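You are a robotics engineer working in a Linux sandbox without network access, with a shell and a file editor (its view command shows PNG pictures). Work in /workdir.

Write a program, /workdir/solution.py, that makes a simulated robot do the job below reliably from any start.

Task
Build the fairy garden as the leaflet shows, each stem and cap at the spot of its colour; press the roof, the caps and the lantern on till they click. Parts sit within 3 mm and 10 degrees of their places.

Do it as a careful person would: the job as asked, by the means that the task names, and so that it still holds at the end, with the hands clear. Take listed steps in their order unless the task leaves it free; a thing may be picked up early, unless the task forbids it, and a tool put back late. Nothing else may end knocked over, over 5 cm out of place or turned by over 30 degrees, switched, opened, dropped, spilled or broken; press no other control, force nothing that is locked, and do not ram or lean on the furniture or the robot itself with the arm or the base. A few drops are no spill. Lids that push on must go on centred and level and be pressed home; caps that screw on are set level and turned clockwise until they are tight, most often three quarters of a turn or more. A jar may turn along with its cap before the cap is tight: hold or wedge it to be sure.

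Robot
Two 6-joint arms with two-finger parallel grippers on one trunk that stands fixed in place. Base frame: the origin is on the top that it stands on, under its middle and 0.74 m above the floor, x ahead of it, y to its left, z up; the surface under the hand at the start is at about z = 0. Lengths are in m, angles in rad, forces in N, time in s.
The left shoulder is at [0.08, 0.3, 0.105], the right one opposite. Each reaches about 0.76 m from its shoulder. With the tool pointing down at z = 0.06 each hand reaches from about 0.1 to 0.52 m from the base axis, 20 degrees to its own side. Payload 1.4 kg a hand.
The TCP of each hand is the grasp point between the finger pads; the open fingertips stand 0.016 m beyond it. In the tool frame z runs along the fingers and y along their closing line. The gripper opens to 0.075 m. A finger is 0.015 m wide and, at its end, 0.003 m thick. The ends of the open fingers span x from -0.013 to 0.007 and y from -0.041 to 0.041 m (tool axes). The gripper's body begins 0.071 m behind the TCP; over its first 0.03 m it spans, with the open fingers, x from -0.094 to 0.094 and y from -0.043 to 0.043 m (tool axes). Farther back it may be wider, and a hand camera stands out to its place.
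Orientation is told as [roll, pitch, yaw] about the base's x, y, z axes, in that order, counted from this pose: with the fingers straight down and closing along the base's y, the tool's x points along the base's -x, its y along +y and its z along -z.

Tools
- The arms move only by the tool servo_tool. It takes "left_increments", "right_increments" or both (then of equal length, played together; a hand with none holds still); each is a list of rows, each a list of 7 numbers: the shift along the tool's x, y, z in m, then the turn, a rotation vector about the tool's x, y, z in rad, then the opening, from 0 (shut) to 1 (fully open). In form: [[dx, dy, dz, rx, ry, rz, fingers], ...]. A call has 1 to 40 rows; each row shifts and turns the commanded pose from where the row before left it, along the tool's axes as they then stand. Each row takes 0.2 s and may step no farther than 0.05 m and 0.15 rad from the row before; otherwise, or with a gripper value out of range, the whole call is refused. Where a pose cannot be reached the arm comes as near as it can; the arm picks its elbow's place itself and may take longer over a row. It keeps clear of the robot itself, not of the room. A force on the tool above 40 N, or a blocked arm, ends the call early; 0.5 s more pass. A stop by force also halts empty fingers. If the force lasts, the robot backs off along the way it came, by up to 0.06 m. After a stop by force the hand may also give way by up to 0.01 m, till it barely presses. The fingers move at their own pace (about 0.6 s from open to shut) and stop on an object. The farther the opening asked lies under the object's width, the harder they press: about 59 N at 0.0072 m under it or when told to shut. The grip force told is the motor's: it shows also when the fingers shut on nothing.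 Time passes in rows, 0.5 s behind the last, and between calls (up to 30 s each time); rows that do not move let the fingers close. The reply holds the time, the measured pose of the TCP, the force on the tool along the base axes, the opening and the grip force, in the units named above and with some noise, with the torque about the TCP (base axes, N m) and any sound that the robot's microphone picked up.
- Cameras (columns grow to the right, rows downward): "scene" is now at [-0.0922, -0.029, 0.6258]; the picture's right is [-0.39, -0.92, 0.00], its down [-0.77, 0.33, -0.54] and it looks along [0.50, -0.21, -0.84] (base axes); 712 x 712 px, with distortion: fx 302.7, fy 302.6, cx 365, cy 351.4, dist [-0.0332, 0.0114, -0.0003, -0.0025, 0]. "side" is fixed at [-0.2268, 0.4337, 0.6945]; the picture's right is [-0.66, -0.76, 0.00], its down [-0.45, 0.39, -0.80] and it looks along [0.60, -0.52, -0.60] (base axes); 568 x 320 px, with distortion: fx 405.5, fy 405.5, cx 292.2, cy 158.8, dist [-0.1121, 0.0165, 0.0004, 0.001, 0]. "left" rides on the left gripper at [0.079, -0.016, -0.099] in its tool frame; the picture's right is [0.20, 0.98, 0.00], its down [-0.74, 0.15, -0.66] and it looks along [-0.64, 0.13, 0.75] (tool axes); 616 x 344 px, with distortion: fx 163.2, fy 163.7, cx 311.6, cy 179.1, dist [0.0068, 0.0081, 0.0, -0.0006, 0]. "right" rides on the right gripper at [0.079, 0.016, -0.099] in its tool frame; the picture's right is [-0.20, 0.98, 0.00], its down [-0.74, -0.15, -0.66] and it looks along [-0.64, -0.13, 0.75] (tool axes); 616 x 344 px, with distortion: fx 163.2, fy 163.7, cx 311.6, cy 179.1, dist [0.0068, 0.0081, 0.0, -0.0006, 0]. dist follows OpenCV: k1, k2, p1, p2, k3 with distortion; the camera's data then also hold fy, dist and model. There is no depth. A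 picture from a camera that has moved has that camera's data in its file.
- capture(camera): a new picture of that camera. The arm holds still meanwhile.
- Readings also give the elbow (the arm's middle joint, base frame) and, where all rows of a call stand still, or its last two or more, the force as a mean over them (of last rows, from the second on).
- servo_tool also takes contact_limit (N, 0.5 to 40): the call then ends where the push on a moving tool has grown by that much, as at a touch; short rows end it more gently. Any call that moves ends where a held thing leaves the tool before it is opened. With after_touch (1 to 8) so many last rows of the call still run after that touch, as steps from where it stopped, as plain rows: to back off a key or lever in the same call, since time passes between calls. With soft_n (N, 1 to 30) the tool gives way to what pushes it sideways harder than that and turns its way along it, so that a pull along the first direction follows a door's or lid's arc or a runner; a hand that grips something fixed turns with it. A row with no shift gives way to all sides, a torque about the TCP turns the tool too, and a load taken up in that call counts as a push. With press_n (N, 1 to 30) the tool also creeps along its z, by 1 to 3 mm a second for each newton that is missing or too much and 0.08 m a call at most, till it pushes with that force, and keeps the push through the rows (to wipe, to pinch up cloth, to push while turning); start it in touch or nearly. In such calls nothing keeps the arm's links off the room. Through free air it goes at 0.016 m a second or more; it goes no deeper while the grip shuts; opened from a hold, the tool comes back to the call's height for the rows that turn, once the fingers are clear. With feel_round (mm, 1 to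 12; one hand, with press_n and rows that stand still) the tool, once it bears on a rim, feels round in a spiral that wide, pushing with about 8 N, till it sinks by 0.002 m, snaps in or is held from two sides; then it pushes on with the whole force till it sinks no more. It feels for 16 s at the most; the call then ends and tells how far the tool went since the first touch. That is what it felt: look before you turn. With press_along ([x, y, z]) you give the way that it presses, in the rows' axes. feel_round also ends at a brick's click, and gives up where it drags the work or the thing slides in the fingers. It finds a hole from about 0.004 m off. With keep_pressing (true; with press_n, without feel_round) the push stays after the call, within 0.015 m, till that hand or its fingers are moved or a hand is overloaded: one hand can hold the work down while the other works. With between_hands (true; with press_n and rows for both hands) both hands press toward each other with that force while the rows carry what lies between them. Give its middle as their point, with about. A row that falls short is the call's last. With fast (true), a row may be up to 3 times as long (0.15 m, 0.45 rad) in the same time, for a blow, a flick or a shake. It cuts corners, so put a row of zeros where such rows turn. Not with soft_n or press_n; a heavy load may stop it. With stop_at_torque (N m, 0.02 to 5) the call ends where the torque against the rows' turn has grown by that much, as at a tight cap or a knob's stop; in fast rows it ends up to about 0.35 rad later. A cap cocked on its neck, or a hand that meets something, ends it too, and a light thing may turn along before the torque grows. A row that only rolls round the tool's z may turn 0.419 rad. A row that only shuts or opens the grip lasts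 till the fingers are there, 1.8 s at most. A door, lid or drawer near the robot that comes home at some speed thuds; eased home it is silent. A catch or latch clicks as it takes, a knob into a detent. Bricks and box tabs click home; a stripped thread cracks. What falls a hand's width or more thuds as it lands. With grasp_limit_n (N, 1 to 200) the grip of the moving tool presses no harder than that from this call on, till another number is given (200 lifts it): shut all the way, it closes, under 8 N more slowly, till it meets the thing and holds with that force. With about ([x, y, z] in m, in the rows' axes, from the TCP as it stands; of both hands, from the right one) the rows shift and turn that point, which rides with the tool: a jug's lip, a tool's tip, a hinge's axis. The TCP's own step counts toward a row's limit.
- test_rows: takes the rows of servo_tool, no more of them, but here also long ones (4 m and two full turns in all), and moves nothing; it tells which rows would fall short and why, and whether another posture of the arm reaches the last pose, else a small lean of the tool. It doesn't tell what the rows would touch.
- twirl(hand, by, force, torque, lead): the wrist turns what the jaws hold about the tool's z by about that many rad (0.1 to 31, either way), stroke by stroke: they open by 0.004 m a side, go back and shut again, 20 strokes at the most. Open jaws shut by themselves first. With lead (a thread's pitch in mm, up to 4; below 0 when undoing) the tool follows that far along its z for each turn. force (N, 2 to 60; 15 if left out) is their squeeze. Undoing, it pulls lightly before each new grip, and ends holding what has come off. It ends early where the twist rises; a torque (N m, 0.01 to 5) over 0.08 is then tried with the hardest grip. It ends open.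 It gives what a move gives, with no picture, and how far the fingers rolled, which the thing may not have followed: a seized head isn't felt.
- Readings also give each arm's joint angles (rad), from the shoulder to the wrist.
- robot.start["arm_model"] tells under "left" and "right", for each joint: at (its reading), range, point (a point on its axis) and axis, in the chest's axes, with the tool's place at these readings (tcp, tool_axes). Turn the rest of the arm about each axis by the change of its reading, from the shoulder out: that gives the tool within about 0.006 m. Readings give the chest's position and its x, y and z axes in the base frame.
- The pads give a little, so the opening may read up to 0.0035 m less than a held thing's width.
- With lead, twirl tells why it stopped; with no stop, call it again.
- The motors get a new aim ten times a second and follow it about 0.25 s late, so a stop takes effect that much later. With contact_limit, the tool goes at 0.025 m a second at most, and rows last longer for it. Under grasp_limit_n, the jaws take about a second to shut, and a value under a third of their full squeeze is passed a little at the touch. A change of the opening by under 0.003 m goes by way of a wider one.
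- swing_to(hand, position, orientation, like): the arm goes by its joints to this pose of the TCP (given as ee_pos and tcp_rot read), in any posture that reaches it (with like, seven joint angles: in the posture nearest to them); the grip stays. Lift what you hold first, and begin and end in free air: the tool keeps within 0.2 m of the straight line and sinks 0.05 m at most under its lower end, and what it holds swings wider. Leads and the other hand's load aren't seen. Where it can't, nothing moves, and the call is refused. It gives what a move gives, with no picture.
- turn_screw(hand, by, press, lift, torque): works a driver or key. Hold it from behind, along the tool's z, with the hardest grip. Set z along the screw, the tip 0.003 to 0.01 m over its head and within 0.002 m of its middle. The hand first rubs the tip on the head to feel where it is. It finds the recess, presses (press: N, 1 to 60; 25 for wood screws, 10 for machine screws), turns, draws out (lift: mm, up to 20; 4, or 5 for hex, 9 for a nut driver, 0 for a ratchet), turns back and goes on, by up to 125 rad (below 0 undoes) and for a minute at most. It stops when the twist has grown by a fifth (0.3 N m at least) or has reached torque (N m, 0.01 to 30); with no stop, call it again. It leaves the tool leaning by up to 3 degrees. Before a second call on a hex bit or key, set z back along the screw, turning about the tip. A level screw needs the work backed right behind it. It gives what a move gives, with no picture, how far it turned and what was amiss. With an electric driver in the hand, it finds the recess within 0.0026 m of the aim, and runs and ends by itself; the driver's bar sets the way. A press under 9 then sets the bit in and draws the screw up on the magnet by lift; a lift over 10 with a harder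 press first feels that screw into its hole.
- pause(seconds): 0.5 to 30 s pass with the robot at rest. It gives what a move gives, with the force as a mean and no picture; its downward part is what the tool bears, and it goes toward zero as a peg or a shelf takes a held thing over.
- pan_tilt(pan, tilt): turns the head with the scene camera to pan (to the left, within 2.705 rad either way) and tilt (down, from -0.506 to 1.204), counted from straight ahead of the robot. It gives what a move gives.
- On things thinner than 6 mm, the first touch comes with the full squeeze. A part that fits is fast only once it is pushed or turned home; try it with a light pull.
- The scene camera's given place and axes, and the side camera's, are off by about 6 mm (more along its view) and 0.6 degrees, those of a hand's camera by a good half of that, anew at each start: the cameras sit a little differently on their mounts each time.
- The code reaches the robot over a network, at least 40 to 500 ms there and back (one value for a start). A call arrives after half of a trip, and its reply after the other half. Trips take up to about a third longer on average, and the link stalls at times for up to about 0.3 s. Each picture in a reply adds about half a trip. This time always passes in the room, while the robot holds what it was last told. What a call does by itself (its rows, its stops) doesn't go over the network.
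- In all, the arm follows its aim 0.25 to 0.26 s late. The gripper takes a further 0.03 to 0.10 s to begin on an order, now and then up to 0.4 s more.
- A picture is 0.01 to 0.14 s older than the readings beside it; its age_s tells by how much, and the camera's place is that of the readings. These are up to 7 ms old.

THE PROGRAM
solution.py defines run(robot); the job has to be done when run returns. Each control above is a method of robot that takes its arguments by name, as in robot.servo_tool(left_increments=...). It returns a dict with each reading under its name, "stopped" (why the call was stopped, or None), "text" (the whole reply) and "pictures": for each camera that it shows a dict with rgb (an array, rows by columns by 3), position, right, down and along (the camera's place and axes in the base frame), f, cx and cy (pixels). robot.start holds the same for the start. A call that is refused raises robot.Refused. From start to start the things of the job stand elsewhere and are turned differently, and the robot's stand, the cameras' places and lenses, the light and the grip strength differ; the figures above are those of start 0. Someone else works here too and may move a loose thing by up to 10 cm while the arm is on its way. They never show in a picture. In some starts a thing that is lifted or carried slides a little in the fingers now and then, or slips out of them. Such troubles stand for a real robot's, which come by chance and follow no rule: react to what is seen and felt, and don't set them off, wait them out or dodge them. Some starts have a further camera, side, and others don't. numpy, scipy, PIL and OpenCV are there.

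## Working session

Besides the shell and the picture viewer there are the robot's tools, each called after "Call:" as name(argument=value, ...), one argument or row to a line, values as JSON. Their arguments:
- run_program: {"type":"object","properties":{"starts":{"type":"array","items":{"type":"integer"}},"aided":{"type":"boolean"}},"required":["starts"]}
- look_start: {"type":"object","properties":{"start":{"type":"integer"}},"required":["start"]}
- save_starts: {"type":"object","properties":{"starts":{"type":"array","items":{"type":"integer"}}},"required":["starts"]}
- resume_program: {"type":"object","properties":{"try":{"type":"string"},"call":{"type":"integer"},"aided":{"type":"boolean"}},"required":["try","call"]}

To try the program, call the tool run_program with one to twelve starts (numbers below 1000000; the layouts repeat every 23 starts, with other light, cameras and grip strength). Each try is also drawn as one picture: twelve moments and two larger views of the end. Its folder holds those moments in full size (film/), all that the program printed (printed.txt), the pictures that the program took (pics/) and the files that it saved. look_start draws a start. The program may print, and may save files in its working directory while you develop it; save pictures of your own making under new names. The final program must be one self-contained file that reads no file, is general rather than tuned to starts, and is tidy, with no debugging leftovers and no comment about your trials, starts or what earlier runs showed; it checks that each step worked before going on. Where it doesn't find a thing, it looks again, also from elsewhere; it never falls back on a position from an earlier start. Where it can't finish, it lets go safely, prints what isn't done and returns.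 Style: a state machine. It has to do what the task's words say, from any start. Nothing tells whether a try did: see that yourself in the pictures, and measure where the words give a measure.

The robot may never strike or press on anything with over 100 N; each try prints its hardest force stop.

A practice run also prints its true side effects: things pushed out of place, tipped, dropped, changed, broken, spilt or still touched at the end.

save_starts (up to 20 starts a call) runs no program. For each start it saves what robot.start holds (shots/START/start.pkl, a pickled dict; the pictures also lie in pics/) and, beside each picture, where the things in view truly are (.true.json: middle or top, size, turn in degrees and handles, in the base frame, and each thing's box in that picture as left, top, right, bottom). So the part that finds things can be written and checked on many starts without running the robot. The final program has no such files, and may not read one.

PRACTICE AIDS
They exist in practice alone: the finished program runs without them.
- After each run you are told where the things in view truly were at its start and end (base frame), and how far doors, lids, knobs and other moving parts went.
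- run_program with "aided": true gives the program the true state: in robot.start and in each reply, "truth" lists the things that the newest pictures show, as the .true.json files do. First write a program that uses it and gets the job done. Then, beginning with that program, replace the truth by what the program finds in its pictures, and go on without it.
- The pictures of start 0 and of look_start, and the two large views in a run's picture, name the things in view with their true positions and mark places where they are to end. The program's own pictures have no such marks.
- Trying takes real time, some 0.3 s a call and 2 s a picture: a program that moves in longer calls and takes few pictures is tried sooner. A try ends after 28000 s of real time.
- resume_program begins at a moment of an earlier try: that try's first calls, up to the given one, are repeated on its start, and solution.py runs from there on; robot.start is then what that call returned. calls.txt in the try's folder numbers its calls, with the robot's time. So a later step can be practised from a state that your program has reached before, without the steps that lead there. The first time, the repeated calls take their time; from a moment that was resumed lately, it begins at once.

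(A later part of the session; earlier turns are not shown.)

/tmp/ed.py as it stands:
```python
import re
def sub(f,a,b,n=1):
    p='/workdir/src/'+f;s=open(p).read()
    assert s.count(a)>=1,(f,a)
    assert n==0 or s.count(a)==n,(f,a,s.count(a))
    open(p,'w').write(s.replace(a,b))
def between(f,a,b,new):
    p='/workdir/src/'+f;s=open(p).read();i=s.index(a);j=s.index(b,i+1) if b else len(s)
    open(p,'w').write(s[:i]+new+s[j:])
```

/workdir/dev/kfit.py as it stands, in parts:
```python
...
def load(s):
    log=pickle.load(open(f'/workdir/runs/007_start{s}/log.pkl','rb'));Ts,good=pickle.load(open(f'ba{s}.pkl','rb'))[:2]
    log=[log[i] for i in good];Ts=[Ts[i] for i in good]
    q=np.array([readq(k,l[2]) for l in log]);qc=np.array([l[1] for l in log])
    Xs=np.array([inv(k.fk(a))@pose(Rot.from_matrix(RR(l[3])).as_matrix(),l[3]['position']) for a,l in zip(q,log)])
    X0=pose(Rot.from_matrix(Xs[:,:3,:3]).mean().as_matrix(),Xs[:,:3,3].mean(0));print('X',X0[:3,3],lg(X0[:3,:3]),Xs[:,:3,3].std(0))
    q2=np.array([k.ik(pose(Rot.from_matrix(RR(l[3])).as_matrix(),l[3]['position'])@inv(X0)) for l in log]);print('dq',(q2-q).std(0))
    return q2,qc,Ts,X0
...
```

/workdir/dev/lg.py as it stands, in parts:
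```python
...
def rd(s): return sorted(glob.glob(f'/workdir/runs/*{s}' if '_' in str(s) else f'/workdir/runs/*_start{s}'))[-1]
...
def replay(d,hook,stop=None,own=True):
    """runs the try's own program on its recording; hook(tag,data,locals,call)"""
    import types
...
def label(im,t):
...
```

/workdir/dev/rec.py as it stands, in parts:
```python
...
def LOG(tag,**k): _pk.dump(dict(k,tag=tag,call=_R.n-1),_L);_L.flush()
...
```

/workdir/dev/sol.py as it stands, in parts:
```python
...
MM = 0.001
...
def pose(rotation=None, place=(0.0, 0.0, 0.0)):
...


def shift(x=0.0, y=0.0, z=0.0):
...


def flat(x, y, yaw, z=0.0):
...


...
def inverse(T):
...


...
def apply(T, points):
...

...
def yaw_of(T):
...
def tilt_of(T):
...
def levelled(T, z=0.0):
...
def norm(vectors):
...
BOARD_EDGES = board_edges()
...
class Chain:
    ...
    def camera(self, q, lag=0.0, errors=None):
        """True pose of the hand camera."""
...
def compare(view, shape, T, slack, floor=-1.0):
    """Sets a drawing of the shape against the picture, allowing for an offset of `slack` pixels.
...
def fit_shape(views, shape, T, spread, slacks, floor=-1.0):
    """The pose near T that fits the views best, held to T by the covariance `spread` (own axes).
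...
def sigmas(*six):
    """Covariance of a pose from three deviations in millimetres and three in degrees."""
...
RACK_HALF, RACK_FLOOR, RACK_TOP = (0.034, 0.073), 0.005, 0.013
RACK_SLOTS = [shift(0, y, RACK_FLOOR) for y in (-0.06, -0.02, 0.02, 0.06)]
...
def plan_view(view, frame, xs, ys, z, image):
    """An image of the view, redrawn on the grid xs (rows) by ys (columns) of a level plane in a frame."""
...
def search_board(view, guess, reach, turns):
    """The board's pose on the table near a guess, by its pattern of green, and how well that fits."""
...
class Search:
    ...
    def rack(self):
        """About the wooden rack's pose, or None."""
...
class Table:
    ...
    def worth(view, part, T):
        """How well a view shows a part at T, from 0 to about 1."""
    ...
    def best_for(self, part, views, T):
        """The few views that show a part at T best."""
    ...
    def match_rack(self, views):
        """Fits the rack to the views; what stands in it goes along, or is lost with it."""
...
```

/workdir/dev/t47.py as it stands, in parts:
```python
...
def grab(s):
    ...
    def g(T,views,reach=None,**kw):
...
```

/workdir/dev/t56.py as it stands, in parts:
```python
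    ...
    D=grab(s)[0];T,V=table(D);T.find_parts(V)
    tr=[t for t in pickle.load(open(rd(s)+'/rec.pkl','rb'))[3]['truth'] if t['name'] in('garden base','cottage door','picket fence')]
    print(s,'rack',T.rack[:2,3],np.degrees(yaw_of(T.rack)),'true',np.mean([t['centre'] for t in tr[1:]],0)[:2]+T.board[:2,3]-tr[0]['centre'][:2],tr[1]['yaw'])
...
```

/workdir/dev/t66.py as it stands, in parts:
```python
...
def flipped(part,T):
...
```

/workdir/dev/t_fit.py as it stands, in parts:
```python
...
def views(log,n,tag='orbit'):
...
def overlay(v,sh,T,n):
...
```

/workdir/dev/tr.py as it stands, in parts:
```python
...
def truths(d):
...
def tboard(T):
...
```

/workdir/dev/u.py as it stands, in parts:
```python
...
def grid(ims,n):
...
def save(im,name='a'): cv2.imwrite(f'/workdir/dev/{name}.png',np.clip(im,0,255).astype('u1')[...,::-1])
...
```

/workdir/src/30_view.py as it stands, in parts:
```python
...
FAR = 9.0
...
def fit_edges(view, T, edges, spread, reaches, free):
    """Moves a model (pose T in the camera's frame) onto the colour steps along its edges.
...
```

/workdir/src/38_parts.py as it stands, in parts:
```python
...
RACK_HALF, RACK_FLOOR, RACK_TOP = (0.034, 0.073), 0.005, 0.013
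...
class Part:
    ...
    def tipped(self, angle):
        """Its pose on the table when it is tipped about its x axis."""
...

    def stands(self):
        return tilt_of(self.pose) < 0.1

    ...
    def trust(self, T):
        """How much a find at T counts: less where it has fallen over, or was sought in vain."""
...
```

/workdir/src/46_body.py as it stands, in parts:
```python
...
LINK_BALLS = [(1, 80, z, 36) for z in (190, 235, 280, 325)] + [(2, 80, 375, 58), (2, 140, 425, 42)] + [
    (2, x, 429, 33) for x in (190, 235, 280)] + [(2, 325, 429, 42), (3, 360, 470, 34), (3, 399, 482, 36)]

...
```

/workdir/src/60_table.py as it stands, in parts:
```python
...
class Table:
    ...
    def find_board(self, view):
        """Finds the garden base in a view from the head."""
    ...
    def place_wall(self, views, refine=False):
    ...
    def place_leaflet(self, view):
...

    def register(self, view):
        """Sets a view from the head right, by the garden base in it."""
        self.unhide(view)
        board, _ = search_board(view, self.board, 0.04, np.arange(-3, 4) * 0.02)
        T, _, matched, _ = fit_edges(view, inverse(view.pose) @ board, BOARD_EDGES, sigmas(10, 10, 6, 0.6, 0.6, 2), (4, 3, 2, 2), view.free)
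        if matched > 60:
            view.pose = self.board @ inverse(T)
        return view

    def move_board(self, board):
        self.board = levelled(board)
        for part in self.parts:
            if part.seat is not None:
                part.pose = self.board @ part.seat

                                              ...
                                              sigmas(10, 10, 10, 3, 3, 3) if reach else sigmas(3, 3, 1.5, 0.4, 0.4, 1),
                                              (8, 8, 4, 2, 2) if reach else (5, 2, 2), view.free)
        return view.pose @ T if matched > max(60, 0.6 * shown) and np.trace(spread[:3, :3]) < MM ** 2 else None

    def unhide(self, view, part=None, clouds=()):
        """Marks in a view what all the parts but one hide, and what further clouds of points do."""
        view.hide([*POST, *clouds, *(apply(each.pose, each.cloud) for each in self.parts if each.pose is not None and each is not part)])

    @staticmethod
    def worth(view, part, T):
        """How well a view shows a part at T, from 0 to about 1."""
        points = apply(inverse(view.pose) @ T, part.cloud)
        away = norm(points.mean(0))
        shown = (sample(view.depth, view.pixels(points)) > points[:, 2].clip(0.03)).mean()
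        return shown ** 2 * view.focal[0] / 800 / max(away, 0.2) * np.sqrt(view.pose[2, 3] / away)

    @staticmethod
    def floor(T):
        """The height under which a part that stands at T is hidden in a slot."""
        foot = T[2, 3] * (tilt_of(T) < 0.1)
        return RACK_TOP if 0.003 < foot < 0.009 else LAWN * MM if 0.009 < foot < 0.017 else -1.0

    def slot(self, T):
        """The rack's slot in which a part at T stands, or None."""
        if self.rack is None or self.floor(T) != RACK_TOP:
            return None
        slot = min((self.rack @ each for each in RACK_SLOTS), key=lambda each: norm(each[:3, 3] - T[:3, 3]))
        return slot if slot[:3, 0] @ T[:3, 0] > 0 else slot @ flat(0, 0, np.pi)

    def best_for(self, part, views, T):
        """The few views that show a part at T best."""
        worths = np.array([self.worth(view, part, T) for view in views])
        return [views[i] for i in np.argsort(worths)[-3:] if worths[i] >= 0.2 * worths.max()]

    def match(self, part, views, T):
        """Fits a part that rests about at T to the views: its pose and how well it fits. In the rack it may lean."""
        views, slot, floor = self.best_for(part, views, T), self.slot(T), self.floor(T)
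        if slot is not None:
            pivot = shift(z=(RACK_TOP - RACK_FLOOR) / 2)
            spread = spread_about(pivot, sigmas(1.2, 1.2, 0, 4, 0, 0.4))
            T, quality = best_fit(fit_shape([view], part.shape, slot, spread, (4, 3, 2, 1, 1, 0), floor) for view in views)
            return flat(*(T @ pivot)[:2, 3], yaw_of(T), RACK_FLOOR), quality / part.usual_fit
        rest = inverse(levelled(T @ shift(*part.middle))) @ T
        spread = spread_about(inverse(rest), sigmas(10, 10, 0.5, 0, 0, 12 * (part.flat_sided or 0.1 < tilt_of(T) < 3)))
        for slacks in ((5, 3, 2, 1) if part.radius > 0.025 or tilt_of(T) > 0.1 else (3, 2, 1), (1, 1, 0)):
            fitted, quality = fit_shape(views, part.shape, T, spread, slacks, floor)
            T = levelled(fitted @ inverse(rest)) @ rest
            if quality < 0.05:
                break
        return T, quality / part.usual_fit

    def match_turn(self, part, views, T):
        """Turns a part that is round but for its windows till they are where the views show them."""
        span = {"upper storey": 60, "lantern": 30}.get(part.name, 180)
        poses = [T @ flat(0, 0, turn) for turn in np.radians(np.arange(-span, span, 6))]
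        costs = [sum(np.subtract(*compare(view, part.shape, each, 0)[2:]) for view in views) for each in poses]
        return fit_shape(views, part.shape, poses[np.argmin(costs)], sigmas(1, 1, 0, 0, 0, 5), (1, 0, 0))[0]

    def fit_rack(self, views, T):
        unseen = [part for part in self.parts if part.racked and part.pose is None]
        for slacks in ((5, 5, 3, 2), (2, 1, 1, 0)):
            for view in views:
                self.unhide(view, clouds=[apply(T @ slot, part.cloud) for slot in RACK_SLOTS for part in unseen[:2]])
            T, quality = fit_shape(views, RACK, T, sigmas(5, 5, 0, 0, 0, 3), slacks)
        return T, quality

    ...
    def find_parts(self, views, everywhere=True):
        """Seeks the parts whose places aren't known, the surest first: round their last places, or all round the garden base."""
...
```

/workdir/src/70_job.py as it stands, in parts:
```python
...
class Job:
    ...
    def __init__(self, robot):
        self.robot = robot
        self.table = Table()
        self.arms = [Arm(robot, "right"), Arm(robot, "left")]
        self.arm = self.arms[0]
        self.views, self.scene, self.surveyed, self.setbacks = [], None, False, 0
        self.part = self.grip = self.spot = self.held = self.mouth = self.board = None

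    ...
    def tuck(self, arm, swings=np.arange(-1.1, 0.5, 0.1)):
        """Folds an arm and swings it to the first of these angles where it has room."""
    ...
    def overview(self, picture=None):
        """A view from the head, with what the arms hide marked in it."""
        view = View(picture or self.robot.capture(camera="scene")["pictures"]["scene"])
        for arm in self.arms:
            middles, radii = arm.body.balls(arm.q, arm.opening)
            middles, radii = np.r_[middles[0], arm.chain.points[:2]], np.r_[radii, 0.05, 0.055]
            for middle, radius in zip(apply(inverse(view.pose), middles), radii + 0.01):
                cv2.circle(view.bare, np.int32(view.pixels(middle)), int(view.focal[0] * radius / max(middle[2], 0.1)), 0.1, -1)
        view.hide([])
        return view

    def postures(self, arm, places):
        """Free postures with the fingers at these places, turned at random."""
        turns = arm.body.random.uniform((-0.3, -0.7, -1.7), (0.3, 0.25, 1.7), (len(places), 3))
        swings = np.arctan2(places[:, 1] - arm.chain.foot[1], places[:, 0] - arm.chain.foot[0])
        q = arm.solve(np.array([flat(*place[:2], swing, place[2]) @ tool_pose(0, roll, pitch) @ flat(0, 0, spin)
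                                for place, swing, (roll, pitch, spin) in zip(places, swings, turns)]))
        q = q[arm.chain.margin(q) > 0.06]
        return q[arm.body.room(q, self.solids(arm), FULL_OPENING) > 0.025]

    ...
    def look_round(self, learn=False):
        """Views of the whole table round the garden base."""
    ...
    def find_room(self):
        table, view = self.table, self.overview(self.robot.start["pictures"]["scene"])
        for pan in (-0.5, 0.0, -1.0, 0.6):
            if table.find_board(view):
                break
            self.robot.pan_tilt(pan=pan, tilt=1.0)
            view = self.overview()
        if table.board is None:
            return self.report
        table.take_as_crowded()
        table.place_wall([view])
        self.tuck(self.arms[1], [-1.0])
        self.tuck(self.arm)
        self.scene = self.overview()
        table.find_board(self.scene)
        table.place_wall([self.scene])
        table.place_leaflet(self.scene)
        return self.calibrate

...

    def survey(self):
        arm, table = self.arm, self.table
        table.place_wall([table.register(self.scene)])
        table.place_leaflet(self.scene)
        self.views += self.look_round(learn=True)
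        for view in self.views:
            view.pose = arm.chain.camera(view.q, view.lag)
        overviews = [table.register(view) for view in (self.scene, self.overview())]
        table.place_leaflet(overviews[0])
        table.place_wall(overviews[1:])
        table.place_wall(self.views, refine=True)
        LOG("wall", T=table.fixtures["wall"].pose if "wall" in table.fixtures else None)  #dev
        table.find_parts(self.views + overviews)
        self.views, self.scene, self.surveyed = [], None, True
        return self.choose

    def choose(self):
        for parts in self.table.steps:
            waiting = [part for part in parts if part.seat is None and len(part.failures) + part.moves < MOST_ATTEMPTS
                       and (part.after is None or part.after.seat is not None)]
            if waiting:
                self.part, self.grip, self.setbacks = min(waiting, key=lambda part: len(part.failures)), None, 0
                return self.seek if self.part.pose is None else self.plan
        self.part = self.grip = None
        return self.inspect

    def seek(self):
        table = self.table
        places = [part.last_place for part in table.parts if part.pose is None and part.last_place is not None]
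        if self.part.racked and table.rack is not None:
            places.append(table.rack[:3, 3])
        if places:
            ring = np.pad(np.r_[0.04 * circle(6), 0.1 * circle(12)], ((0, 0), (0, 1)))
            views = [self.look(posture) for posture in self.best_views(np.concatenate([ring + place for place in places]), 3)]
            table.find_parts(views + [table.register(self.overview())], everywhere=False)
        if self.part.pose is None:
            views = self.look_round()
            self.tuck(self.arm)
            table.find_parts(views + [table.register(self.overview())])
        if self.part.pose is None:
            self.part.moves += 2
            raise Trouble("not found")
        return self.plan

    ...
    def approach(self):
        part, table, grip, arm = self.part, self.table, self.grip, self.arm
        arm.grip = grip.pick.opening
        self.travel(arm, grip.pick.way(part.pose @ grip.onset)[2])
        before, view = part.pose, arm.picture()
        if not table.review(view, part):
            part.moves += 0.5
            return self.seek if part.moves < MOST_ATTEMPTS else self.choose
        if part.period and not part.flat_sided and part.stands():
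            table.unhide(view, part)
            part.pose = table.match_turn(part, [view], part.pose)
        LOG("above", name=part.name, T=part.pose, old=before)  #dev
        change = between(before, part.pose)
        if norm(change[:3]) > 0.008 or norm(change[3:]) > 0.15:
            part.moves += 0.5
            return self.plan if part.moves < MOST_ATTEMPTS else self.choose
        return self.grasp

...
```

```bash
cd /tmp && cat > e3.py <<'EOF'
from ed import *
sub('46_body.py','(3, 399, 482, 36)]','(3, 399, 500, 38)]')
between('60_table.py','    def register','    def move_board','''    def register(self, view):
        """Sets a view from the head right by the garden base in it, unless that has been moved."""
        self.unhide(view)
        board, _ = search_board(view, self.board, 0.12, np.arange(-6, 7) * 0.025)
        T, _, matched, _ = fit_edges(view, inverse(view.pose) @ board, BOARD_EDGES, sigmas(10, 10, 6, 0.6, 0.6, 2), (4, 3, 2, 2), view.free)
        if matched > 60 and norm(between(self.board, board)[:3]) > 0.04:
            self.move_board(board)
        elif matched > 60:
            view.pose = self.board @ inverse(T)

''')
sub('70_job.py','self.views, self.scene, self.surveyed, self.setbacks = [], None, False, 0','self.views, self.head, self.surveyed, self.setbacks = [], None, False, 0')
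sub('70_job.py','''["pictures"]["scene"])
        for arm in self.arms:
''','''["pictures"]["scene"])
        if self.head is not None:
            view.pose = self.head
        for arm in self.arms:
''')
sub('70_job.py','''    def postures(self, arm, places):''','''    def place_room(self):
        """Folds the arm away and notes where the wall and the leaflet are. Returns the view from the head that shows them."""
        self.tuck(self.arm)
        table, view = self.table, self.overview()
        if self.arm.calibrated:
            table.register(view)
            self.head = view.pose
        else:
            table.find_board(view)
        table.place_wall([view])
        table.place_leaflet(view)
        return view

    def postures(self, arm, places):''')
sub('70_job.py','''        self.tuck(self.arm)
        self.scene = self.overview()
        table.find_board(self.scene)
        table.place_wall([self.scene])
        table.place_leaflet(self.scene)
''','''        self.place_room()
''')
between('70_job.py','    def survey','    def choose','''    def survey(self):
        arm, table = self.arm, self.table
        self.place_room()
        self.views += self.look_round(learn=True)
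        for view in self.views:
            view.pose = arm.chain.camera(view.q, view.lag)
        overviews = [self.overview(), self.place_room()]
        overviews[0].pose = self.head
        table.place_wall(self.views, refine=True)
        LOG("wall", T=table.fixtures["wall"].pose if "wall" in table.fixtures else None)  #dev
        table.find_parts(self.views + overviews)
        self.views, self.surveyed = [], True
        return self.choose

''')
sub('70_job.py','[table.register(self.overview())]','[self.overview()]',2)
between('60_table.py','    def match_turn','    def fit_rack','''    @staticmethod
    def match_turn(part, view, T):
        """Turns a part that is round but for its windows till they are where a view shows them: its pose and how well it fits."""
        span = {"upper storey": 60, "lantern": 30}.get(part.name, 180)
        poses = [T @ flat(0, 0, turn) for turn in np.radians(np.arange(-span, span, 6))]
        costs = [np.subtract(*compare(view, part.shape, each, 0)[2:]) for each in poses]
        T, quality = fit_shape([view], part.shape, poses[np.argmin(costs)], sigmas(1, 1, np.sin(tilt_of(T)), 0, 0, 5), (1, 0, 0))
        return T, quality / part.usual_fit

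    def match_stance(self, part, view):
        """Makes out which way round a part is: by its windows and, if it may have fallen, end for end."""
        self.unhide(view, part)
        fits = [(part.pose, 0)]
        if part.last_place is not None and part.rests[-1] > 3:
            fits = [self.match(part, [view], T) for T in (part.pose, part.flipped())]
        turned = [self.match_turn(part, view, T) for T, _ in fits] if part.period and not part.flat_sided else fits
        best = np.argmax([quality - 0.008 * tilt_of(T) for T, quality in turned])
        LOG("stance", name=part.name, fits=turned)  #dev
        part.pose = (turned if tilt_of(fits[best][0]) < 0.1 else fits)[best][0]

''')
sub('70_job.py','''        if part.period and not part.flat_sided and part.stands():
            table.unhide(view, part)
            part.pose = table.match_turn(part, [view], part.pose)
''','''        table.match_stance(part, view)
''')
sub('38_parts.py','''    def stands(self):''','''    def flipped(self):
        """Its pose if it is the other way up, or lies the other way round."""
        angle = self.rests[abs(np.pi - tilt_of(self.pose) - self.rests).argmin()]
        ground = apply(self.pose, self.shape.corners)[..., 2].min()
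        return levelled(self.pose @ shift(*self.middle), ground) @ flat(0, 0, np.pi) @ self.tipped(angle)

    def stands(self):''')
EOF
python e3.py; cd /workdir; ./build.sh rec.py; grep -n "self.scene" src/*.py; cat dev/t58.py dev/t47.py; cat src/44_search.py
```

```text
from t47 import *
for s in sys.argv[1:]:
    D=grab(s)[0];T,V=table(D);tb=[t for t in pickle.load(open(rd(s)+'/rec.pkl','rb'))[3]['truth'] if t['name']=='garden base'][0]['centre']
    f=lambda:'%.3f %.2f'%(T.fixtures['wall'].pose[1,3]+.2+tb[1]-T.board[1,3],yaw_of(T.fixtures['wall'].pose)) if 'wall' in T.fixtures else None
    a=f();T.place_wall(V[:14],True);b=f()
    got=[];sol.LOG=lambda tag,**k:got.append(k)
    T.find_parts(V);print(s,a,'->',b,[(g.get('name','rack'),round(float(g['quality']),2)) for g in got if g['quality']<.75],'missing',[p.name for p in T.parts if p.pose is None],flush=True)
# collects the arguments of find_parts from a recorded try
from lg import *
import types
def grab(s):
    f=f'/tmp/fp{s}.pkl'
    if os.path.exists(f): return pickle.load(open(f,'rb'))
    d=rd(s);m=types.ModuleType('m');exec(compile(open(d+'/solution.py').read().split('# dev tail')[0],'m','exec'),m.__dict__)
    L=log(d);seeks=[i for i,e in enumerate(L) if e['tag']=='state' and e['state'] in('seek','survey')]
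    stop=next((e['call'] for e in L[seeks[:6][-1]+1:] if e['tag']=='state'),None)
    R=Replay(d,stop and stop+1,strict=True);m.print=lambda *a:None;m.LOG=lambda *a,**k:None;out=[];fp=m.Table.find_parts
    def g(T,views,reach=None,**kw):
        V=[]
        for v in views:
            w=View.__new__(View);w.__dict__.update({a:b for a,b in v.__dict__.items() if a not in('depth','free')});w.rgb=np.uint8(np.round(v.rgb*v.white*255));w.bare=v.bare.astype('f2');V.append(w)
        cv=lambda s:Solid(s.pose,*s.half[:2],s.radius,s.half[2],-s.half[2])
        out.append(dict(n=R.n,views=V,reach=kw.get('everywhere',reach),board=T.board,rack=T.rack,fix={a:cv(s) for a,s in T.fixtures.items()},cl=[cv(s) for s in T.clutter],P=[(p.pose,p.last_place,p.seat) for p in T.parts]));fp(T,views,*[reach]*(reach is not None),**kw)
    m.Table.find_parts=g
    try: m.run(R)
    except End: pass
    pickle.dump(out,open(f,'wb'));return out
def table(D):
    T=Table();T.board,T.rack,T.fixtures,T.clutter=D['board'],D['rack'],D['fix'],D['cl']
    for p,x in zip(T.parts,D['P']): p.pose,p.last_place,p.seat=x
    for v in D['views']:
        if v.rgb.dtype=='u1': v.rgb=v.rgb.astype('f4')/255/v.white;v.bare=v.bare.astype('f4');v.hide([])
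    return T,D['views']
if __name__=='__main__':
  for s in sys.argv[1].split(','):
    for D in grab(s):
        T,V=table(D);got=[];sol.LOG=lambda tag,**k:got.append(k) if tag=='found' else None
        t=time.time();T.find_parts(V,D['reach'] in (None,True))
        print(s,D['n'],D['reach'],'%.0fs'%(time.time()-t),len(got),[(g['name'],round(float(g['quality']),2),g['T'][:3,3].round(3),round(np.degrees(tilt_of(g['T'])))) for g in got if len(got)<5 or g['quality']<.7],'missing',[p.name for p in T.parts if p.pose is None],flush=True)


# ---------------------------------------------------------------- searching the table

LEVELS = 40
COLOURS = (np.indices([LEVELS] * 3).reshape(3, -1).T + 0.5) * 1.3 / LEVELS


def likeness(paint, darkest=0.6, brightest=1.15):
    """How well each of the COLOURS passes for a paint, lit more or less."""
    paint = np.array(paint)
    light = np.clip(COLOURS @ paint / (paint @ paint), darkest, brightest)[:, None]
    tint = unit((paint - paint.mean() + 1e-6) @ CONTRAST)
    gap = (COLOURS - light * paint) @ CONTRAST
    along = gap @ tint
    return 1 / (1 + (along / (0.035 + 0.25 * np.ptp(paint))) ** 2 + ((gap ** 2).sum(1) - along ** 2) / (0.035 + 0.08 * np.ptp(paint)) ** 2) ** 2


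TABLE_LIKENESS = likeness((1, 1, 1), 0.45, 1.3)


class Search:
    """The colours that several views show at a grid of places over the table."""

    CELL = 0.004
    HEIGHTS = np.array([0.004, 0.010, 0.016, 0.024, 0.034, 0.046, 0.07, 0.1])

    def __init__(self, views, board):
        self.xs, self.ys = np.arange(0.0, 0.68, self.CELL), board[1, 3] + np.arange(-0.46, 0.56, self.CELL)
        self.places = np.stack(np.broadcast_arrays(self.xs[:, None], self.ys, 0.0), -1)
        self.views, self.pixels, self.colours = views, [], []
        for view in views:
            points = apply(inverse(view.pose), self.places + self.HEIGHTS[:, None, None, None] * UP)
            self.pixels.append(np.float32(np.where(points[..., 2:] > 0.02, view.pixels(points), -9)))
            index = np.uint16(np.clip([sample(view.rgb * (LEVELS / 1.3), pixels) for pixels in self.pixels[-1]], 0, LEVELS - 1))
            self.colours.append((index[..., 0] * LEVELS + index[..., 1]) * LEVELS + index[..., 2])
        self.colours = np.array(self.colours)
        self.weigh()

    def weigh(self):
        """Lets each view count where it is near, looks down steeply and shows no known thing."""
        weights = []
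        for view, layers in zip(self.views, self.pixels):
            away = norm(self.places - view.pose[:3, 3])
            free = np.array([sample(view.free, pixels) for pixels in layers]) > 0.99
            weights.append(free * np.float32(view.pose[2, 3] / away / (1 + (away / view.focal[0] / 0.002) ** 4)))
        self.weights = np.array(weights)

    def share(self, values):
        """The mean, over the views, of a value that is given for each colour."""
        return (np.float32(values)[self.colours] * self.weights).sum(0) / (self.weights.sum(0) + 0.05)

    def painted(self, paints):
        own = np.max([likeness(PAINTS[paint]) for paint in paints], 0)
        return self.share(own / (own + TABLE_LIKENESS + 0.04))

    def clear_of(self, solids, gap):
        points = self.places.reshape(1, -1, 3) + UP * 0.01
        return np.all([solid.distance(points) > gap for solid in solids], 0).reshape(self.places.shape[:2])

    def candidates(self, paints, cloud, ground, allowed, count):
        """The places where a thing of these paints, and of the cloud's size, stands out most over some ground."""
        heights = self.HEIGHTS - ground
        share = self.painted(paints)[(heights > 0) & (heights < max(cloud[:, 2].max() - 0.002, 0.005))].mean(0)
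        size = np.ptp(cloud[:, :2], axis=0).mean() / 2 / self.CELL
        score = (blur(share, 0.6 * size) - 0.7 * blur(share, 1.3 * size + 2)) * allowed
        peaks = np.argwhere((score == ndimage.maximum_filter(score, int(size) * 2 + 3)) & (score > 0.06))
        return [self.places[tuple(peak)] for peak in sorted(peaks, key=lambda peak: -score[tuple(peak)])[:count]]

    def rack(self):
        """About the wooden rack's pose, or None."""
        wood = self.painted(["rack"])[1]
        offsets = np.pad(np.indices((53, 53)).transpose(1, 2, 0) - 26, ((0, 0), (0, 0), (0, 1))) * self.CELL
        best = 0.15, None
        for yaw in np.radians(np.arange(-180, 0, 3)):
            outside = Solid(flat(0, 0, yaw), *RACK_HALF, 0, 1, -1).distance(offsets)
            inner, outer = np.clip(0.5 - outside / self.CELL, 0, 1), np.clip(4 - outside / self.CELL, 0, 1)
            scores = cv2.filter2D(wood, -1, inner / inner.sum() - (outer - inner) / (outer - inner).sum())
            if scores.max() > best[0]:
                best = scores.max(), flat(*self.places.reshape(-1, 3)[scores.argmax(), :2], yaw)
        return best[1]

    def strangers(self, allowed):
        """Solids round whatever else stands on the table."""
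        filled = (self.share(np.minimum(3 * TABLE_LIKENESS, 1)) < 0.2) & ((self.weights > 0.02).sum(0) > 1) & allowed
        solids = []
        for layer, top in zip(np.logical_and.accumulate(filled), [*self.HEIGHTS[1:], 0.12]):
            layer = cv2.morphologyEx(np.uint8(layer), cv2.MORPH_OPEN, np.ones((3, 3)))
            for outline in cv2.findContours(layer.T.copy(), cv2.RETR_EXTERNAL, cv2.CHAIN_APPROX_SIMPLE)[0]:
                middle, size, degrees = cv2.minAreaRect(outline)
                T = flat(*self.places[0, 0, :2] + np.array(middle) * self.CELL, np.radians(degrees))
                solids.append(Solid(T, *(np.array(size) + 1) * self.CELL / 2, 0, top))
        return solids
```

```bash
cd /tmp && cat > e4.py <<'EOF'
from ed import *
between('38_parts.py','    def trust','    def solids','''    def trust(self, T):
        """How much a find at T counts: less where it has fallen over, has left the rack, or was sought in vain."""
        doubts = sum(norm(T[:3, 3] - each[:3, 3]) < 0.02 for each in self.decoys) + (self.racked and abs(T[2, 3] - RACK_FLOOR) > MM)
        return (1 - 0.08 * tilt_of(T)) * 0.8 ** doubts

''')
EOF
python e4.py; cd /workdir; ./build.sh rec.py; cd dev; cat > t69.py <<'EOF'
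from t47 import *
for D in grab(143)[1:5]:
    T,V=table(D);got=[];sol.LOG=lambda tag,**k:got.append(k) if tag=='found' else None
    T.place_leaflet(V[-1]);print(T.fixtures['leaflet'].pose[:3,3])
    T.find_parts(V,D['reach'] in (None,True))
    print(D['n'],D['reach'],[(g['name'],round(float(g['quality']),2),g['T'][:3,3].round(3),round(np.degrees(tilt_of(g['T'])))) for g in got],'missing',[p.name for p in T.parts if p.pose is None],flush=True)
EOF
export OMP_NUM_THREADS=1 OPENBLAS_NUM_THREADS=1; python t69.py; cat bench.py; (timeout 550 python bench.py "range(0,23,2)" "[0]" > /tmp/b1.txt 2>&1 &  timeout 550 python bench.py "range(1,23,2)" "[0]" > /tmp/b2.txt 2>&1; wait); cat /tmp/b1.txt /tmp/b2.txt | cut -c1-250
```

```text
[ 0.6457 -0.2682  0.0451]
59 None [('door', 0.96, array([0.133, 0.114, 0.005]), 0)] missing []
[ 0.7012 -0.2673  0.0451]
690 False [('fence', 1.21, array([0.215, 0.115, 0.005]), 0), ('fence', 0.91, array([ 0.562, -0.266,  0.   ]), 0), ('fence', 1.25, array([0.175, 0.116, 0.005]), 0)] missing []
[ 0.6989 -0.2667  0.0451]
771 False [('fence', 0.87, array([ 0.55 , -0.304,  0.   ]), 0)] missing []
[ 0.7067 -0.2695  0.0451]
795 False [('fence', 0.9, array([ 0.552, -0.28 ,  0.   ]), 0)] missing []
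# planning benchmark with an ideal robot: python3 bench.py layouts seed
from lg import *
import traceback
def layout(k):
    f=f'/workdir/dev/lay/{k}.pkl'
    if os.path.exists(f): return pickle.load(open(f,'rb'))
    if k<12 or glob.glob(f'/workdir/runs/*_start{115+k}'):
        from job import job
        S=145 if k==7 else 115+k;L=log(rd(S));c=[e for e in L if e['tag']=='grip'][0]['call'];J,_,m=job(S,c);T=J.table
        cv=lambda s:(s.pose,*s.half[:2],s.radius,s.half[2],-s.half[2])
        D=dict(board=T.board,rack=T.rack,fix={a:cv(s) for a,s in T.fixtures.items()},cl=[cv(s) for s in T.clutter],P=[p.pose for p in T.parts],err=J.arm.chain.errors)
        os.makedirs('/workdir/dev/lay',exist_ok=True);pickle.dump(D,open(f,'wb'));return D
    tr=truth(k);P=lambda t,z=0:flat(*t['centre'][:2],np.radians(t['yaw']),z)
    T=Table();T.board=P([t for t in tr if t['name']=='garden base'][0]);T.take_as_crowded();T.place_wall([View(start(k)['pictures']['scene'])]);T.fixtures['leaflet']=Solid(shift(.51,T.board[1,3]-.03)@LEAFLET_LEAN@shift(.1),.205,.215,0,.006,-.2)
    poses=[]
    for p in T.parts:
        t=next((t for t in tr if t['name']==NM.get(p.name,p.name)),None)
        if t: tr.remove(t)
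        poses.append(t and P(t,.005*p.racked))
    return dict(board=T.board,rack=poses[0]@inverse(RACK_SLOTS[0]),fix={a:(s.pose,*s.half[:2],s.radius,s.half[2],-s.half[2]) for a,s in T.fixtures.items()},cl=[],P=poses,err=Chain.USUAL)
Arm.FRICTION=Arm.FRICTION*0;Arm.DROOP=Arm.DROOP*0
sol.fit_shape=lambda views,shape,T,*a,**k:(T,.6)
_sg=Arm.set_grip
def setup(k,seed=0):
    D=layout(k);R=Fake(k);J=Job(R);Tb=J.table;rng=np.random.default_rng(seed*100+k)
    if 'wall' in D['fix']: D['fix']['wall']=(shift(.25,round(D['fix']['wall'][0][1,3]*20)/20+.002),1,.206,0,1)
    M=shift(*rng.uniform(-.025,.025,2)) if seed else np.eye(4)
    Tb.board=M@D['board'];Tb.rack=M@D['rack'];Tb.fixtures={a:Solid(M@s[0],*s[1:]) for a,s in D['fix'].items()};Tb.clutter=[Solid(M@s[0],*s[1:]) for s in D['cl']]
    for p,T in zip(Tb.parts,D['P']):
        if T is None: p.moves=99
        else: p.pose=M@T@flat(0,0,rng.uniform(-.5,.5)*(seed>0)*(not p.racked))
    J.arm.chain.errors=D['err'].copy();J.arm.hand=inverse(J.arm.chain.mount@step(D['err'][21:]))
    J.surveyed=J.arm.calibrated=True
    J.tuck(J.arms[1],[-1.0]);J.tuck(J.arm)
    Tb.review=lambda *a:True;Tb.match_turn=lambda p,v,T:T;Tb.sight=lambda v,r=0:Tb.board
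    def cal(): J.arm.calibrated=True;return J.approach
    J.calibrate=cal;J.missing=lambda *a:[]
    def f(s,o): R.r[s.side+'_opening']=o or J.grip.width;_sg(s,o)
    Arm.set_grip=f
    def push(s,*a): s.clicked=True
    Arm.push=push
    for a in J.arms: a.mark_hand=lambda v:None
    return J,R
def play(J,R,tag=''):
    st=J.choose;t=time.process_time();out=''
    sol.print=lambda *a:None
    while st:
        if st==J.grasp:
            g=J.grip;p=np.arcsin(g.hold[2,0])
            if J.spot is not None or g.score<-14 or p<-.55 or J.arm.side=='left': out+=f" [{J.part.name} {J.arm.side[0]}{g.score:.0f} p{p:.2f}{' STOP' if J.spot is not None else ''}]"
        try: st=st()
        except Trouble as e: out+=f" !{J.part and J.part.name} {st.__name__} {e}";st=J.after_trouble(e)
    print(tag,'cpu %.0f'%(time.process_time()-t),out,'LEFT',[p.name for p in J.table.parts if p.seat is None and p.moves<99],flush=True)
if __name__=='__main__':
    for k in eval(sys.argv[1]):
        for seed in eval(sys.argv[2]) if sys.argv[2:] else [0]: play(*setup(k,seed),f'{k}/{seed}')
Traceback (most recent call last):
  File "/workdir/dev/bench.py", line 56, in <module>
    for seed in eval(sys.argv[2]) if sys.argv[2:] else [0]: play(*setup(k,seed),f'{k}/{seed}')
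                                                            ~~~~^^^^^^^^^^^^^^^^^^^^^^^^^^^^^^
  File "/workdir/dev/bench.py", line 51, in play
    try: st=st()
            ~~^^
  File "/workdir/dev/sol.py", line 2104, in approach
    table.match_stance(part, view)
    ~~~~~~~~~~~~~~~~~~^^^^^^^^^^^^
  File "/workdir/dev/sol.py", line 1621, in match_stance
    best = np.argmax([quality - 0.008 * tilt_of(T) for T, quality in turned])
                                                       ^^^^^^^^^^
ValueError: too many values to unpack (expected 2)
Traceback (most recent call last):
  File "/workdir/dev/bench.py", line 56, in <module>
    for seed in eval(sys.argv[2]) if sys.argv[2:] else [0]: play(*setup(k,seed),f'{k}/{seed}')
                                                            ~~~~^^^^^^^^^^^^^^^^^^^^^^^^^^^^^^
  File "/workdir/dev/bench.py", line 51, in play
    try: st=st()
            ~~^^
  File "/workdir/dev/sol.py", line 2104, in approach
    table.match_stance(part, view)
    ~~~~~~~~~~~~~~~~~~^^^^^^^^^^^^
  File "/workdir/dev/sol.py", line 1621, in match_stance
    best = np.argmax([quality - 0.008 * tilt_of(T) for T, quality in turned])
                                                       ^^^^^^^^^^
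ValueError: too many values to unpack (expected 2)
```

```bash
cd /workdir/dev; cat > t69.py <<'EOF'
from t47 import *
LF=None
for D in grab(143)[1:5]:
    T,V=table(D);got=[];sol.LOG=lambda tag,**k:got.append(k) if tag=='found' else None
    if LF is None: T.place_leaflet(V[-1]);LF=T.fixtures['leaflet']
    T.fixtures['leaflet']=LF
    T.find_parts(V,D['reach'] in (None,True))
    print(D['n'],D['reach'],[(g['name'],round(float(g['quality']),2),g['T'][:3,3].round(3),round(np.degrees(tilt_of(g['T'])))) for g in got],'missing',[p.name for p in T.parts if p.pose is None],flush=True)
EOF
sed -i 's/Tb.match_turn=lambda p,v,T:T/Tb.match_stance=lambda *a:None/' bench.py
export OMP_NUM_THREADS=1 OPENBLAS_NUM_THREADS=1; python t69.py; (timeout 550 python bench.py "range(0,23,2)" "[0]" > /tmp/b1.txt 2>&1 &  timeout 550 python bench.py "range(1,23,2)" "[0]" > /tmp/b2.txt 2>&1; wait); cat /tmp/b1.txt /tmp/b2.txt | cut -c1-250
```

```text
59 None [('door', 0.96, array([0.133, 0.114, 0.005]), 0)] missing []
690 False [('fence', 1.21, array([0.215, 0.115, 0.005]), 0), ('fence', 1.25, array([0.175, 0.116, 0.005]), 0), ('fence', 0.81, array([0.255, 0.113, 0.005]), 0)] missing []
771 False [('fence', 0.73, array([ 0.638, -0.507,  0.   ]), 0)] missing []
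795 False [('fence', 0.58, array([0.175, 0.117, 0.005]), 0)] missing []
0/0 cpu 6  [roof r-10 p-0.60] [blue cap r-11 p-0.60] LEFT []
2/0 cpu 6  [lamp post r-10 p-0.60] [blue cap r-12 p-0.75] [stump r-14 p-0.75] LEFT []
4/0 cpu 6  [blue cap r-11 p-0.60] [stump r-9 p-0.60] LEFT []
6/0 cpu 7  [door l-12 p-0.05] [tea light l-6 p-0.15] [lower storey l-6 p-0.15] [upper storey l-6 p-0.15] [roof l-7 p-0.30] [chimney pot l-9 p-0.45] [short stem r-15 p-0.75] [bridge r-7 p-0.05 STOP] [fence l-9 p0.00] [fence l-8 p0.10] [fence l-14 p0.1
8/0 cpu 8  [yellow cap l-17 p0.15 STOP] LEFT []
10/0 cpu 6  [stump r-12 p-0.60] LEFT []
12/0 cpu 6  [roof r-9 p-0.60] [short stem r-11 p-0.60] [stump r-11 p-0.60] LEFT []
14/0 cpu 6  [roof r-8 p-0.60] [blue cap r-13 p-0.75] [stump r-8 p-0.60] LEFT []
16/0 cpu 6  [short stem r-10 p-0.60] [stump r-11 p-0.60] [bridge r-11 p-0.55] LEFT []
18/0 cpu 8  [roof r-9 p-0.60] [lantern r-11 p-0.60] [blue cap r-10 p-0.60] [stump r-13 p-0.75] [bridge r-7 p-0.05 STOP] LEFT []
20/0 cpu 6  [blue cap r-11 p-0.60] LEFT []
22/0 cpu 6  [roof r-8 p-0.60] [blue cap r-12 p-0.60] [stump r-17 p-0.75] LEFT []
1/0 cpu 7  [short stem r-11 p-0.60] [blue cap r-16 p-0.75] LEFT []
3/0 cpu 8  [door l-12 p-0.05] [tea light l-6 p-0.15] [lower storey l-6 p-0.15] [upper storey l-6 p-0.15] [roof l-8 p-0.45] [chimney pot l-9 p-0.45] [bridge r-11 p-0.05 STOP] [fence l-9 p0.00] [fence l-6 p-0.05] [fence r-18 p-0.55] LEFT []
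5/0 cpu 6  [roof r-11 p-0.75] LEFT []
7/0 cpu 6  LEFT []
9/0 cpu 6  [tea light r-16 p0.45] [lamp post r-8 p-0.60] [blue cap r-13 p-0.75] [stump r-10 p-0.75] LEFT []
11/0 cpu 6  [stump r-10 p-0.60] LEFT []
13/0 cpu 6  [roof r-8 p-0.60] [lantern r-12 p-0.60] [blue cap r-12 p-0.75] [stump r-9 p-0.60] LEFT []
15/0 cpu 6  [lantern r-14 p-0.60] [blue cap r-11 p-0.60] [stump r-11 p-0.60] LEFT []
17/0 cpu 6  [blue cap r-12 p-0.75] [stump r-10 p-0.60] LEFT []
19/0 cpu 6  [blue cap r-11 p-0.60] [stump r-10 p-0.60] [fence r-14 p-0.45] LEFT []
21/0 cpu 6  [roof r-11 p-0.75] [short stem r-13 p-0.75] LEFT []
```

```bash
cd /workdir/dev; cat > t70.py <<'EOF'
from t47 import *
ims=[]
for D in grab(143)[3:5]:
    T,V=table(D);part=[p for p in T.parts if p.pose is None][0]
    T.match_rack(T.best_for(part,V,T.rack))
    for v in V: T.unhide(v)
    for P in (T.rack@RACK_SLOTS[3],T.rack@RACK_SLOTS[1],flat(.638,-.507,-1.5)):
      print([round(T.worth(v,part,P),2) for v in V])
      for v in T.best_for(part,V,P):
        F,q=T.match(part,[v],P);ims.append(label(overlay(v,part.shape,F,160,12),'%.2f w%.2f'%(q,T.worth(v,part,P))))
save(grid(ims,8))
EOF
python t70.py
```

```text
[np.float64(0.0), np.float64(0.56), np.float64(0.73), np.float64(0.0)]
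[np.float64(0.0), np.float64(0.86), np.float64(0.98), np.float64(0.41)]
[np.float64(0.1), np.float64(0.0), np.float64(0.01), np.float64(0.3)]
[np.float64(0.0), np.float64(0.0), np.float64(0.53), np.float64(0.09)]
[np.float64(0.0), np.float64(0.0), np.float64(0.94), np.float64(0.59)]
[np.float64(0.49), np.float64(0.37), np.float64(0.0), np.float64(0.3)]
```

View /workdir/dev/a.png

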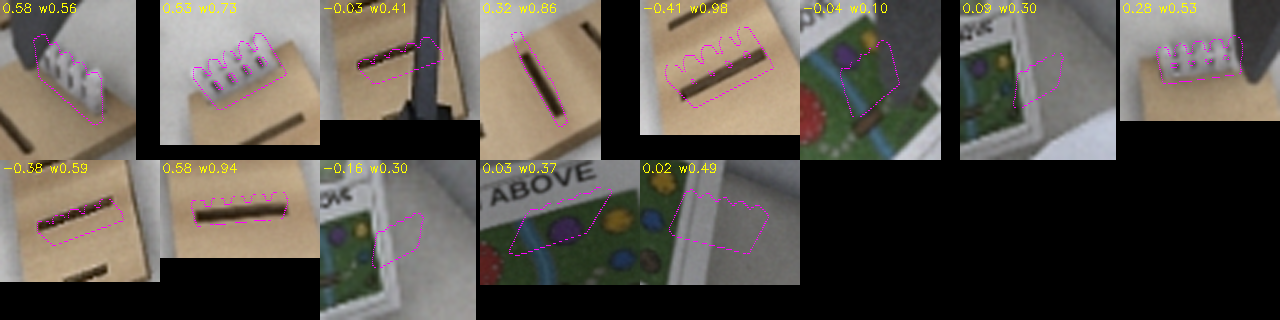

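```bash
cd /workdir/dev; cat > t71.py <<'EOF'
from tr import *
out=[]
for s in sys.argv[2].split(','):
    d=rd(s);TR=truths(d)
    def hook(tag,k,loc,call):
        if tag=='rack' and k['quality']>.3:
            tb=loc['self'];tt=TR[max(c for c in TR if c<=call and len(TR[c])>=16)];B=tboard(tt)
            P=[(apply(tb.board@inverse(B),x['centre']),x['name']) for x in tt if x['name'] in('picket fence','cottage door')]
            for v in loc['views']:
                for i,sl in enumerate(RACK_SLOTS):
                    S=k['T']@sl;occ=[n for p,n in P if norm(p[:2]-S[:2,3])<.012]
                    im=np.dstack([v.rgb,np.float32(v.bare==FAR)])
                    out.append((s,call,i,occ[0] if occ else 'empty',v.size[0]==v.size[1],plan_view(v,S,np.linspace(-.01,.01,9),np.linspace(-.004,.004,9),RACK_TOP-RACK_FLOOR,im)))
    replay(d,hook)
pickle.dump(out,open(f'/tmp/slots{sys.argv[1]}.pkl','wb'))
EOF
export OMP_NUM_THREADS=1 OPENBLAS_NUM_THREADS=1; python t71.py 1 128,132,138,139,141,142,127,130 & python t71.py 2 143,144,146,147,148,149,151,133; wait; python - <<'EOF'
from u import *
D=pickle.load(open('/tmp/slots1.pkl','rb'))+pickle.load(open('/tmp/slots2.pkl','rb'))
for scene in(0,1):
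  for kind in('empty','picket fence','cottage door'):
    E=[e for e in D if e[3]==kind and e[4]==scene and e[5][...,3].mean()>.9]
    v=np.array([np.median(e[5][...,2],0).min() for e in E])
    if len(v): print(scene,kind,len(v),np.percentile(v,[0,2,5,25,50,75,95,98,100]),[(E[i][:3]) for i in (np.argsort(-v) if kind=='empty' else np.argsort(v))[:4]])
EOF
```

```text
0 empty 121 [0.0016 0.0049 0.0128 0.0521 0.0905 0.127  0.1985 0.2255 0.299 ] [('143', 832, 0), ('143', 770, 1), ('143', 770, 2), ('144', 732, 2)]
0 picket fence 233 [0.2131 0.2266 0.2492 0.3799 0.4728 0.5348 0.6261 0.6672 0.7562] [('132', 636, 1), ('151', 610, 1), ('142', 38, 1), ('147', 38, 3)]
0 cottage door 38 [0.0975 0.1074 0.1222 0.2171 0.3978 0.4266 0.4661 0.4811 0.502 ] [('142', 38, 0), ('147', 38, 0), ('147', 38, 0), ('128', 750, 0)]
1 empty 8 [0.4255 0.4324 0.4428 0.486  0.5513 0.5639 0.5757 0.5767 0.5773] [('143', 794, 0), ('143', 794, 1), ('143', 841, 1), ('143', 689, 0)]
1 picket fence 52 [0.3854 0.3906 0.3991 0.4477 0.4919 0.6033 0.6779 0.6955 0.7335] [('141', 37, 1), ('141', 37, 1), ('128', 37, 2), ('141', 37, 2)]
1 cottage door 18 [0.3911 0.3923 0.3941 0.4145 0.4263 0.4352 0.4663 0.4888 0.5038] [('132', 38, 0), ('128', 37, 0), ('127', 38, 0), ('141', 37, 0)]
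```

```bash
cd /workdir/dev; python - <<'EOF'
from u import *
D=pickle.load(open('/tmp/slots1.pkl','rb'))+pickle.load(open('/tmp/slots2.pkl','rb'))
for f in (lambda a:np.median(a[...,2]/a[...,0],0).max(),lambda a:a[...,2].sum()/a[...,0].sum()):
 for scene in(0,1):
  for kind in('empty','picket fence','cottage door'):
    E=[e for e in D if e[3]==kind and e[4]==scene and e[5][...,3].mean()>.9]
    v=np.array([f(e[5]+1e-3) for e in E])
    if len(v): print(scene,kind,len(v),np.percentile(v,[0,2,5,25,50,75,95,98,100]))
EOF
```

```text
0 empty 121 [0.6913 0.6976 0.7057 0.7286 0.7503 0.7739 0.801  0.8055 0.811 ]
0 picket fence 233 [0.8549 0.8873 0.9176 0.9984 1.019  1.0332 1.0477 1.0522 1.0618]
0 cottage door 38 [0.9923 1.0169 1.0993 1.3236 1.6177 1.6892 1.8914 1.9317 1.986 ]
1 empty 8 [0.6987 0.6987 0.6988 0.7009 0.7203 0.7349 0.7484 0.7497 0.7506]
1 picket fence 52 [0.7347 0.987  0.9896 1.0086 1.0163 1.0262 1.0368 1.0379 1.0407]
1 cottage door 18 [1.0777 1.1295 1.2072 1.4574 1.5698 1.6382 1.7129 1.7193 1.7237]
0 empty 121 [0.5955 0.6071 0.6125 0.637  0.6499 0.6608 0.6884 0.6923 0.7172]
0 picket fence 233 [0.751  0.7919 0.8166 0.9345 0.9638 0.9843 1.0026 1.0045 1.0173]
0 cottage door 38 [0.7463 0.8044 0.8261 0.9769 1.1984 1.3354 1.4026 1.4345 1.4644]
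1 empty 8 [0.6617 0.6655 0.6712 0.6888 0.6951 0.7061 0.7137 0.7141 0.7143]
1 picket fence 52 [0.6884 0.8186 0.8261 0.9568 0.9742 0.9934 1.0158 1.0198 1.0246]
1 cottage door 18 [0.7917 0.8157 0.8517 1.1755 1.2145 1.3671 1.4445 1.4643 1.4775]
```

```bash
cd /tmp && cat > e5.py <<'EOF'
from ed import *
sub('60_table.py','''            return flat(*(T @ pivot)[:2, 3], yaw_of(T), RACK_FLOOR), quality / part.usual_fit
''','''            return flat(*(T @ pivot)[:2, 3], yaw_of(T), RACK_FLOOR), quality / part.usual_fit + self.filled(slot, views[-1])
''')
sub('60_table.py','''    def best_for(self''','''    @staticmethod
    def filled(slot, view):
        """Below 0 where a view shows bare wood round a slot of the rack, above 0 where something covers it."""
        span = np.linspace(-1, 1, 9)
        red, _, blue = plan_view(view, slot, 0.01 * span, 0.004 * span, RACK_TOP - RACK_FLOOR, view.rgb).mean((0, 1))
        return np.clip(3 * (blue - 0.8 * red) / (red + 0.01), -0.5, 0.3)

    def best_for(self''')
EOF
python e5.py; cd /workdir; ./build.sh rec.py; cd dev; export OMP_NUM_THREADS=1 OPENBLAS_NUM_THREADS=1; python t69.py; cat bench2.py t59.py; cat ../build.sh
```

```text
59 None [('door', 1.26, array([0.133, 0.114, 0.005]), 0)] missing []
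690 False [('fence', 1.55, array([0.175, 0.116, 0.005]), 0), ('fence', 1.51, array([0.215, 0.115, 0.005]), 0), ('fence', 1.11, array([0.255, 0.113, 0.005]), 0)] missing []
771 False [('fence', 0.88, array([0.255, 0.115, 0.005]), 0)] missing []
795 False [('fence', 0.58, array([0.256, 0.115, 0.005]), 0)] missing []
# fallen parts: python bench2.py part-indices n
from bench import *
for i in eval(sys.argv[1]):
    res=[]
    for n in range(int(sys.argv[2])):
        rng=np.random.default_rng(i*100+n);k=int(rng.choice([0,1,2,4,5,9,10,11,12,15,16,19,20,22]));J,R=setup(k);T=J.table;p=T.parts[i]
        for o in T.parts[:i]: o.seat=o.goal;o.pose=T.board@o.goal
        for o in T.parts[i+1:]: o.moves=99
        rests=p.rests[(abs(p.rests)>.1)&(abs(p.rests)<3)]
        if not len(rests): break
        a=rng.choice(rests)
        while 1:
            u=rng.uniform();c=(1-u)*p.pose[:3,3]+u*(T.board@p.goal)[:3,3]+rng.normal(0,.03,3)
            e=abs(apply(inverse(T.board),c)[:2])-BOARD_HALF*MM;z=LAWN*MM*(e.max()<0)
            P=flat(*c[:2],rng.uniform(0,7),z)@p.tipped(a)
            if abs(e.max())>.015 and min(s.distance(apply(P,p.cloud)+UP*.002).min() for s in T.known([p]))>.001: break
        p.pose=P
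        def seek():
            if p.pose is None: p.pose=S['P']
            return J.plan
        S={'P':P};J.seek=seek;rel=J.release
        def release():
            W=J.arm.tool()@J.held;r=rel()
            if J.spot is not None and J.part is p: S['P']=levelled(W) if tilt_of(W)<p.brink else W
            return r
        J.release=release
        st=J.choose;t=time.process_time();out='';sol.print=lambda *a:None
        while st:
            if st==J.grasp: g=J.grip;out+=f"[{'' if J.part is p else J.part.name}{J.arm.side[0]}{g.score:.0f}{'/%.0f'%np.degrees(tilt_of(g.roll)) if J.spot is not None else ''}{' s%.1f'%norm(between(g.hold,g.onset)[3:]) if not np.allclose(g.hold,g.onset) else ''}]"
            try: st=st()
            except Trouble as e: out+='!'+('' if 'no way' in str(e) else str(e));st=J.after_trouble(e)
        res.append(('OK' if p.seat is not None else '--')+out+'%.0fs'%(time.process_time()-t))
    print(p.name,np.degrees(p.rests).round(),'brink',np.degrees(p.brink).round(),' '.join(res),flush=True)
from bench import *
J,R=setup(0);T=J.table
for o in T.parts: o.pose=None
for i in eval(sys.argv[1]):
    p=T.parts[i];out=''
    for a in p.rests[p.rests>.1][:1]:
      for yaw in range(0,360,30):
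        p.pose=flat(.3,T.board[1,3]+.22,np.radians(yaw)+yaw_of(T.board))@p.tipped(a);t=time.process_time()
        spot,g=J.stopover(p);out+=f" {yaw}:"+('%.0f/%.0f'%(g.score,np.degrees(tilt_of(g.roll))) if g else '-')
    print(p.name,np.degrees(p.rests).round(),np.degrees(p.brink).round(),out,flush=True)
#!/bin/bash
# ./build.sh            -> final solution.py (lines ending in #dev are dropped);  ./build.sh tail.py -> with a development tail
cd /workdir; (cat src/*.py; echo; echo "def LOG(*a, **k): pass") > dev/sol.py
if [ $# = 0 ]; then cat src/*.py | grep -v '#dev$' > solution.py; else cp dev/sol.py solution.py; fi
for t in "$@"; do echo >> solution.py; cat dev/$t >> solution.py; done
```

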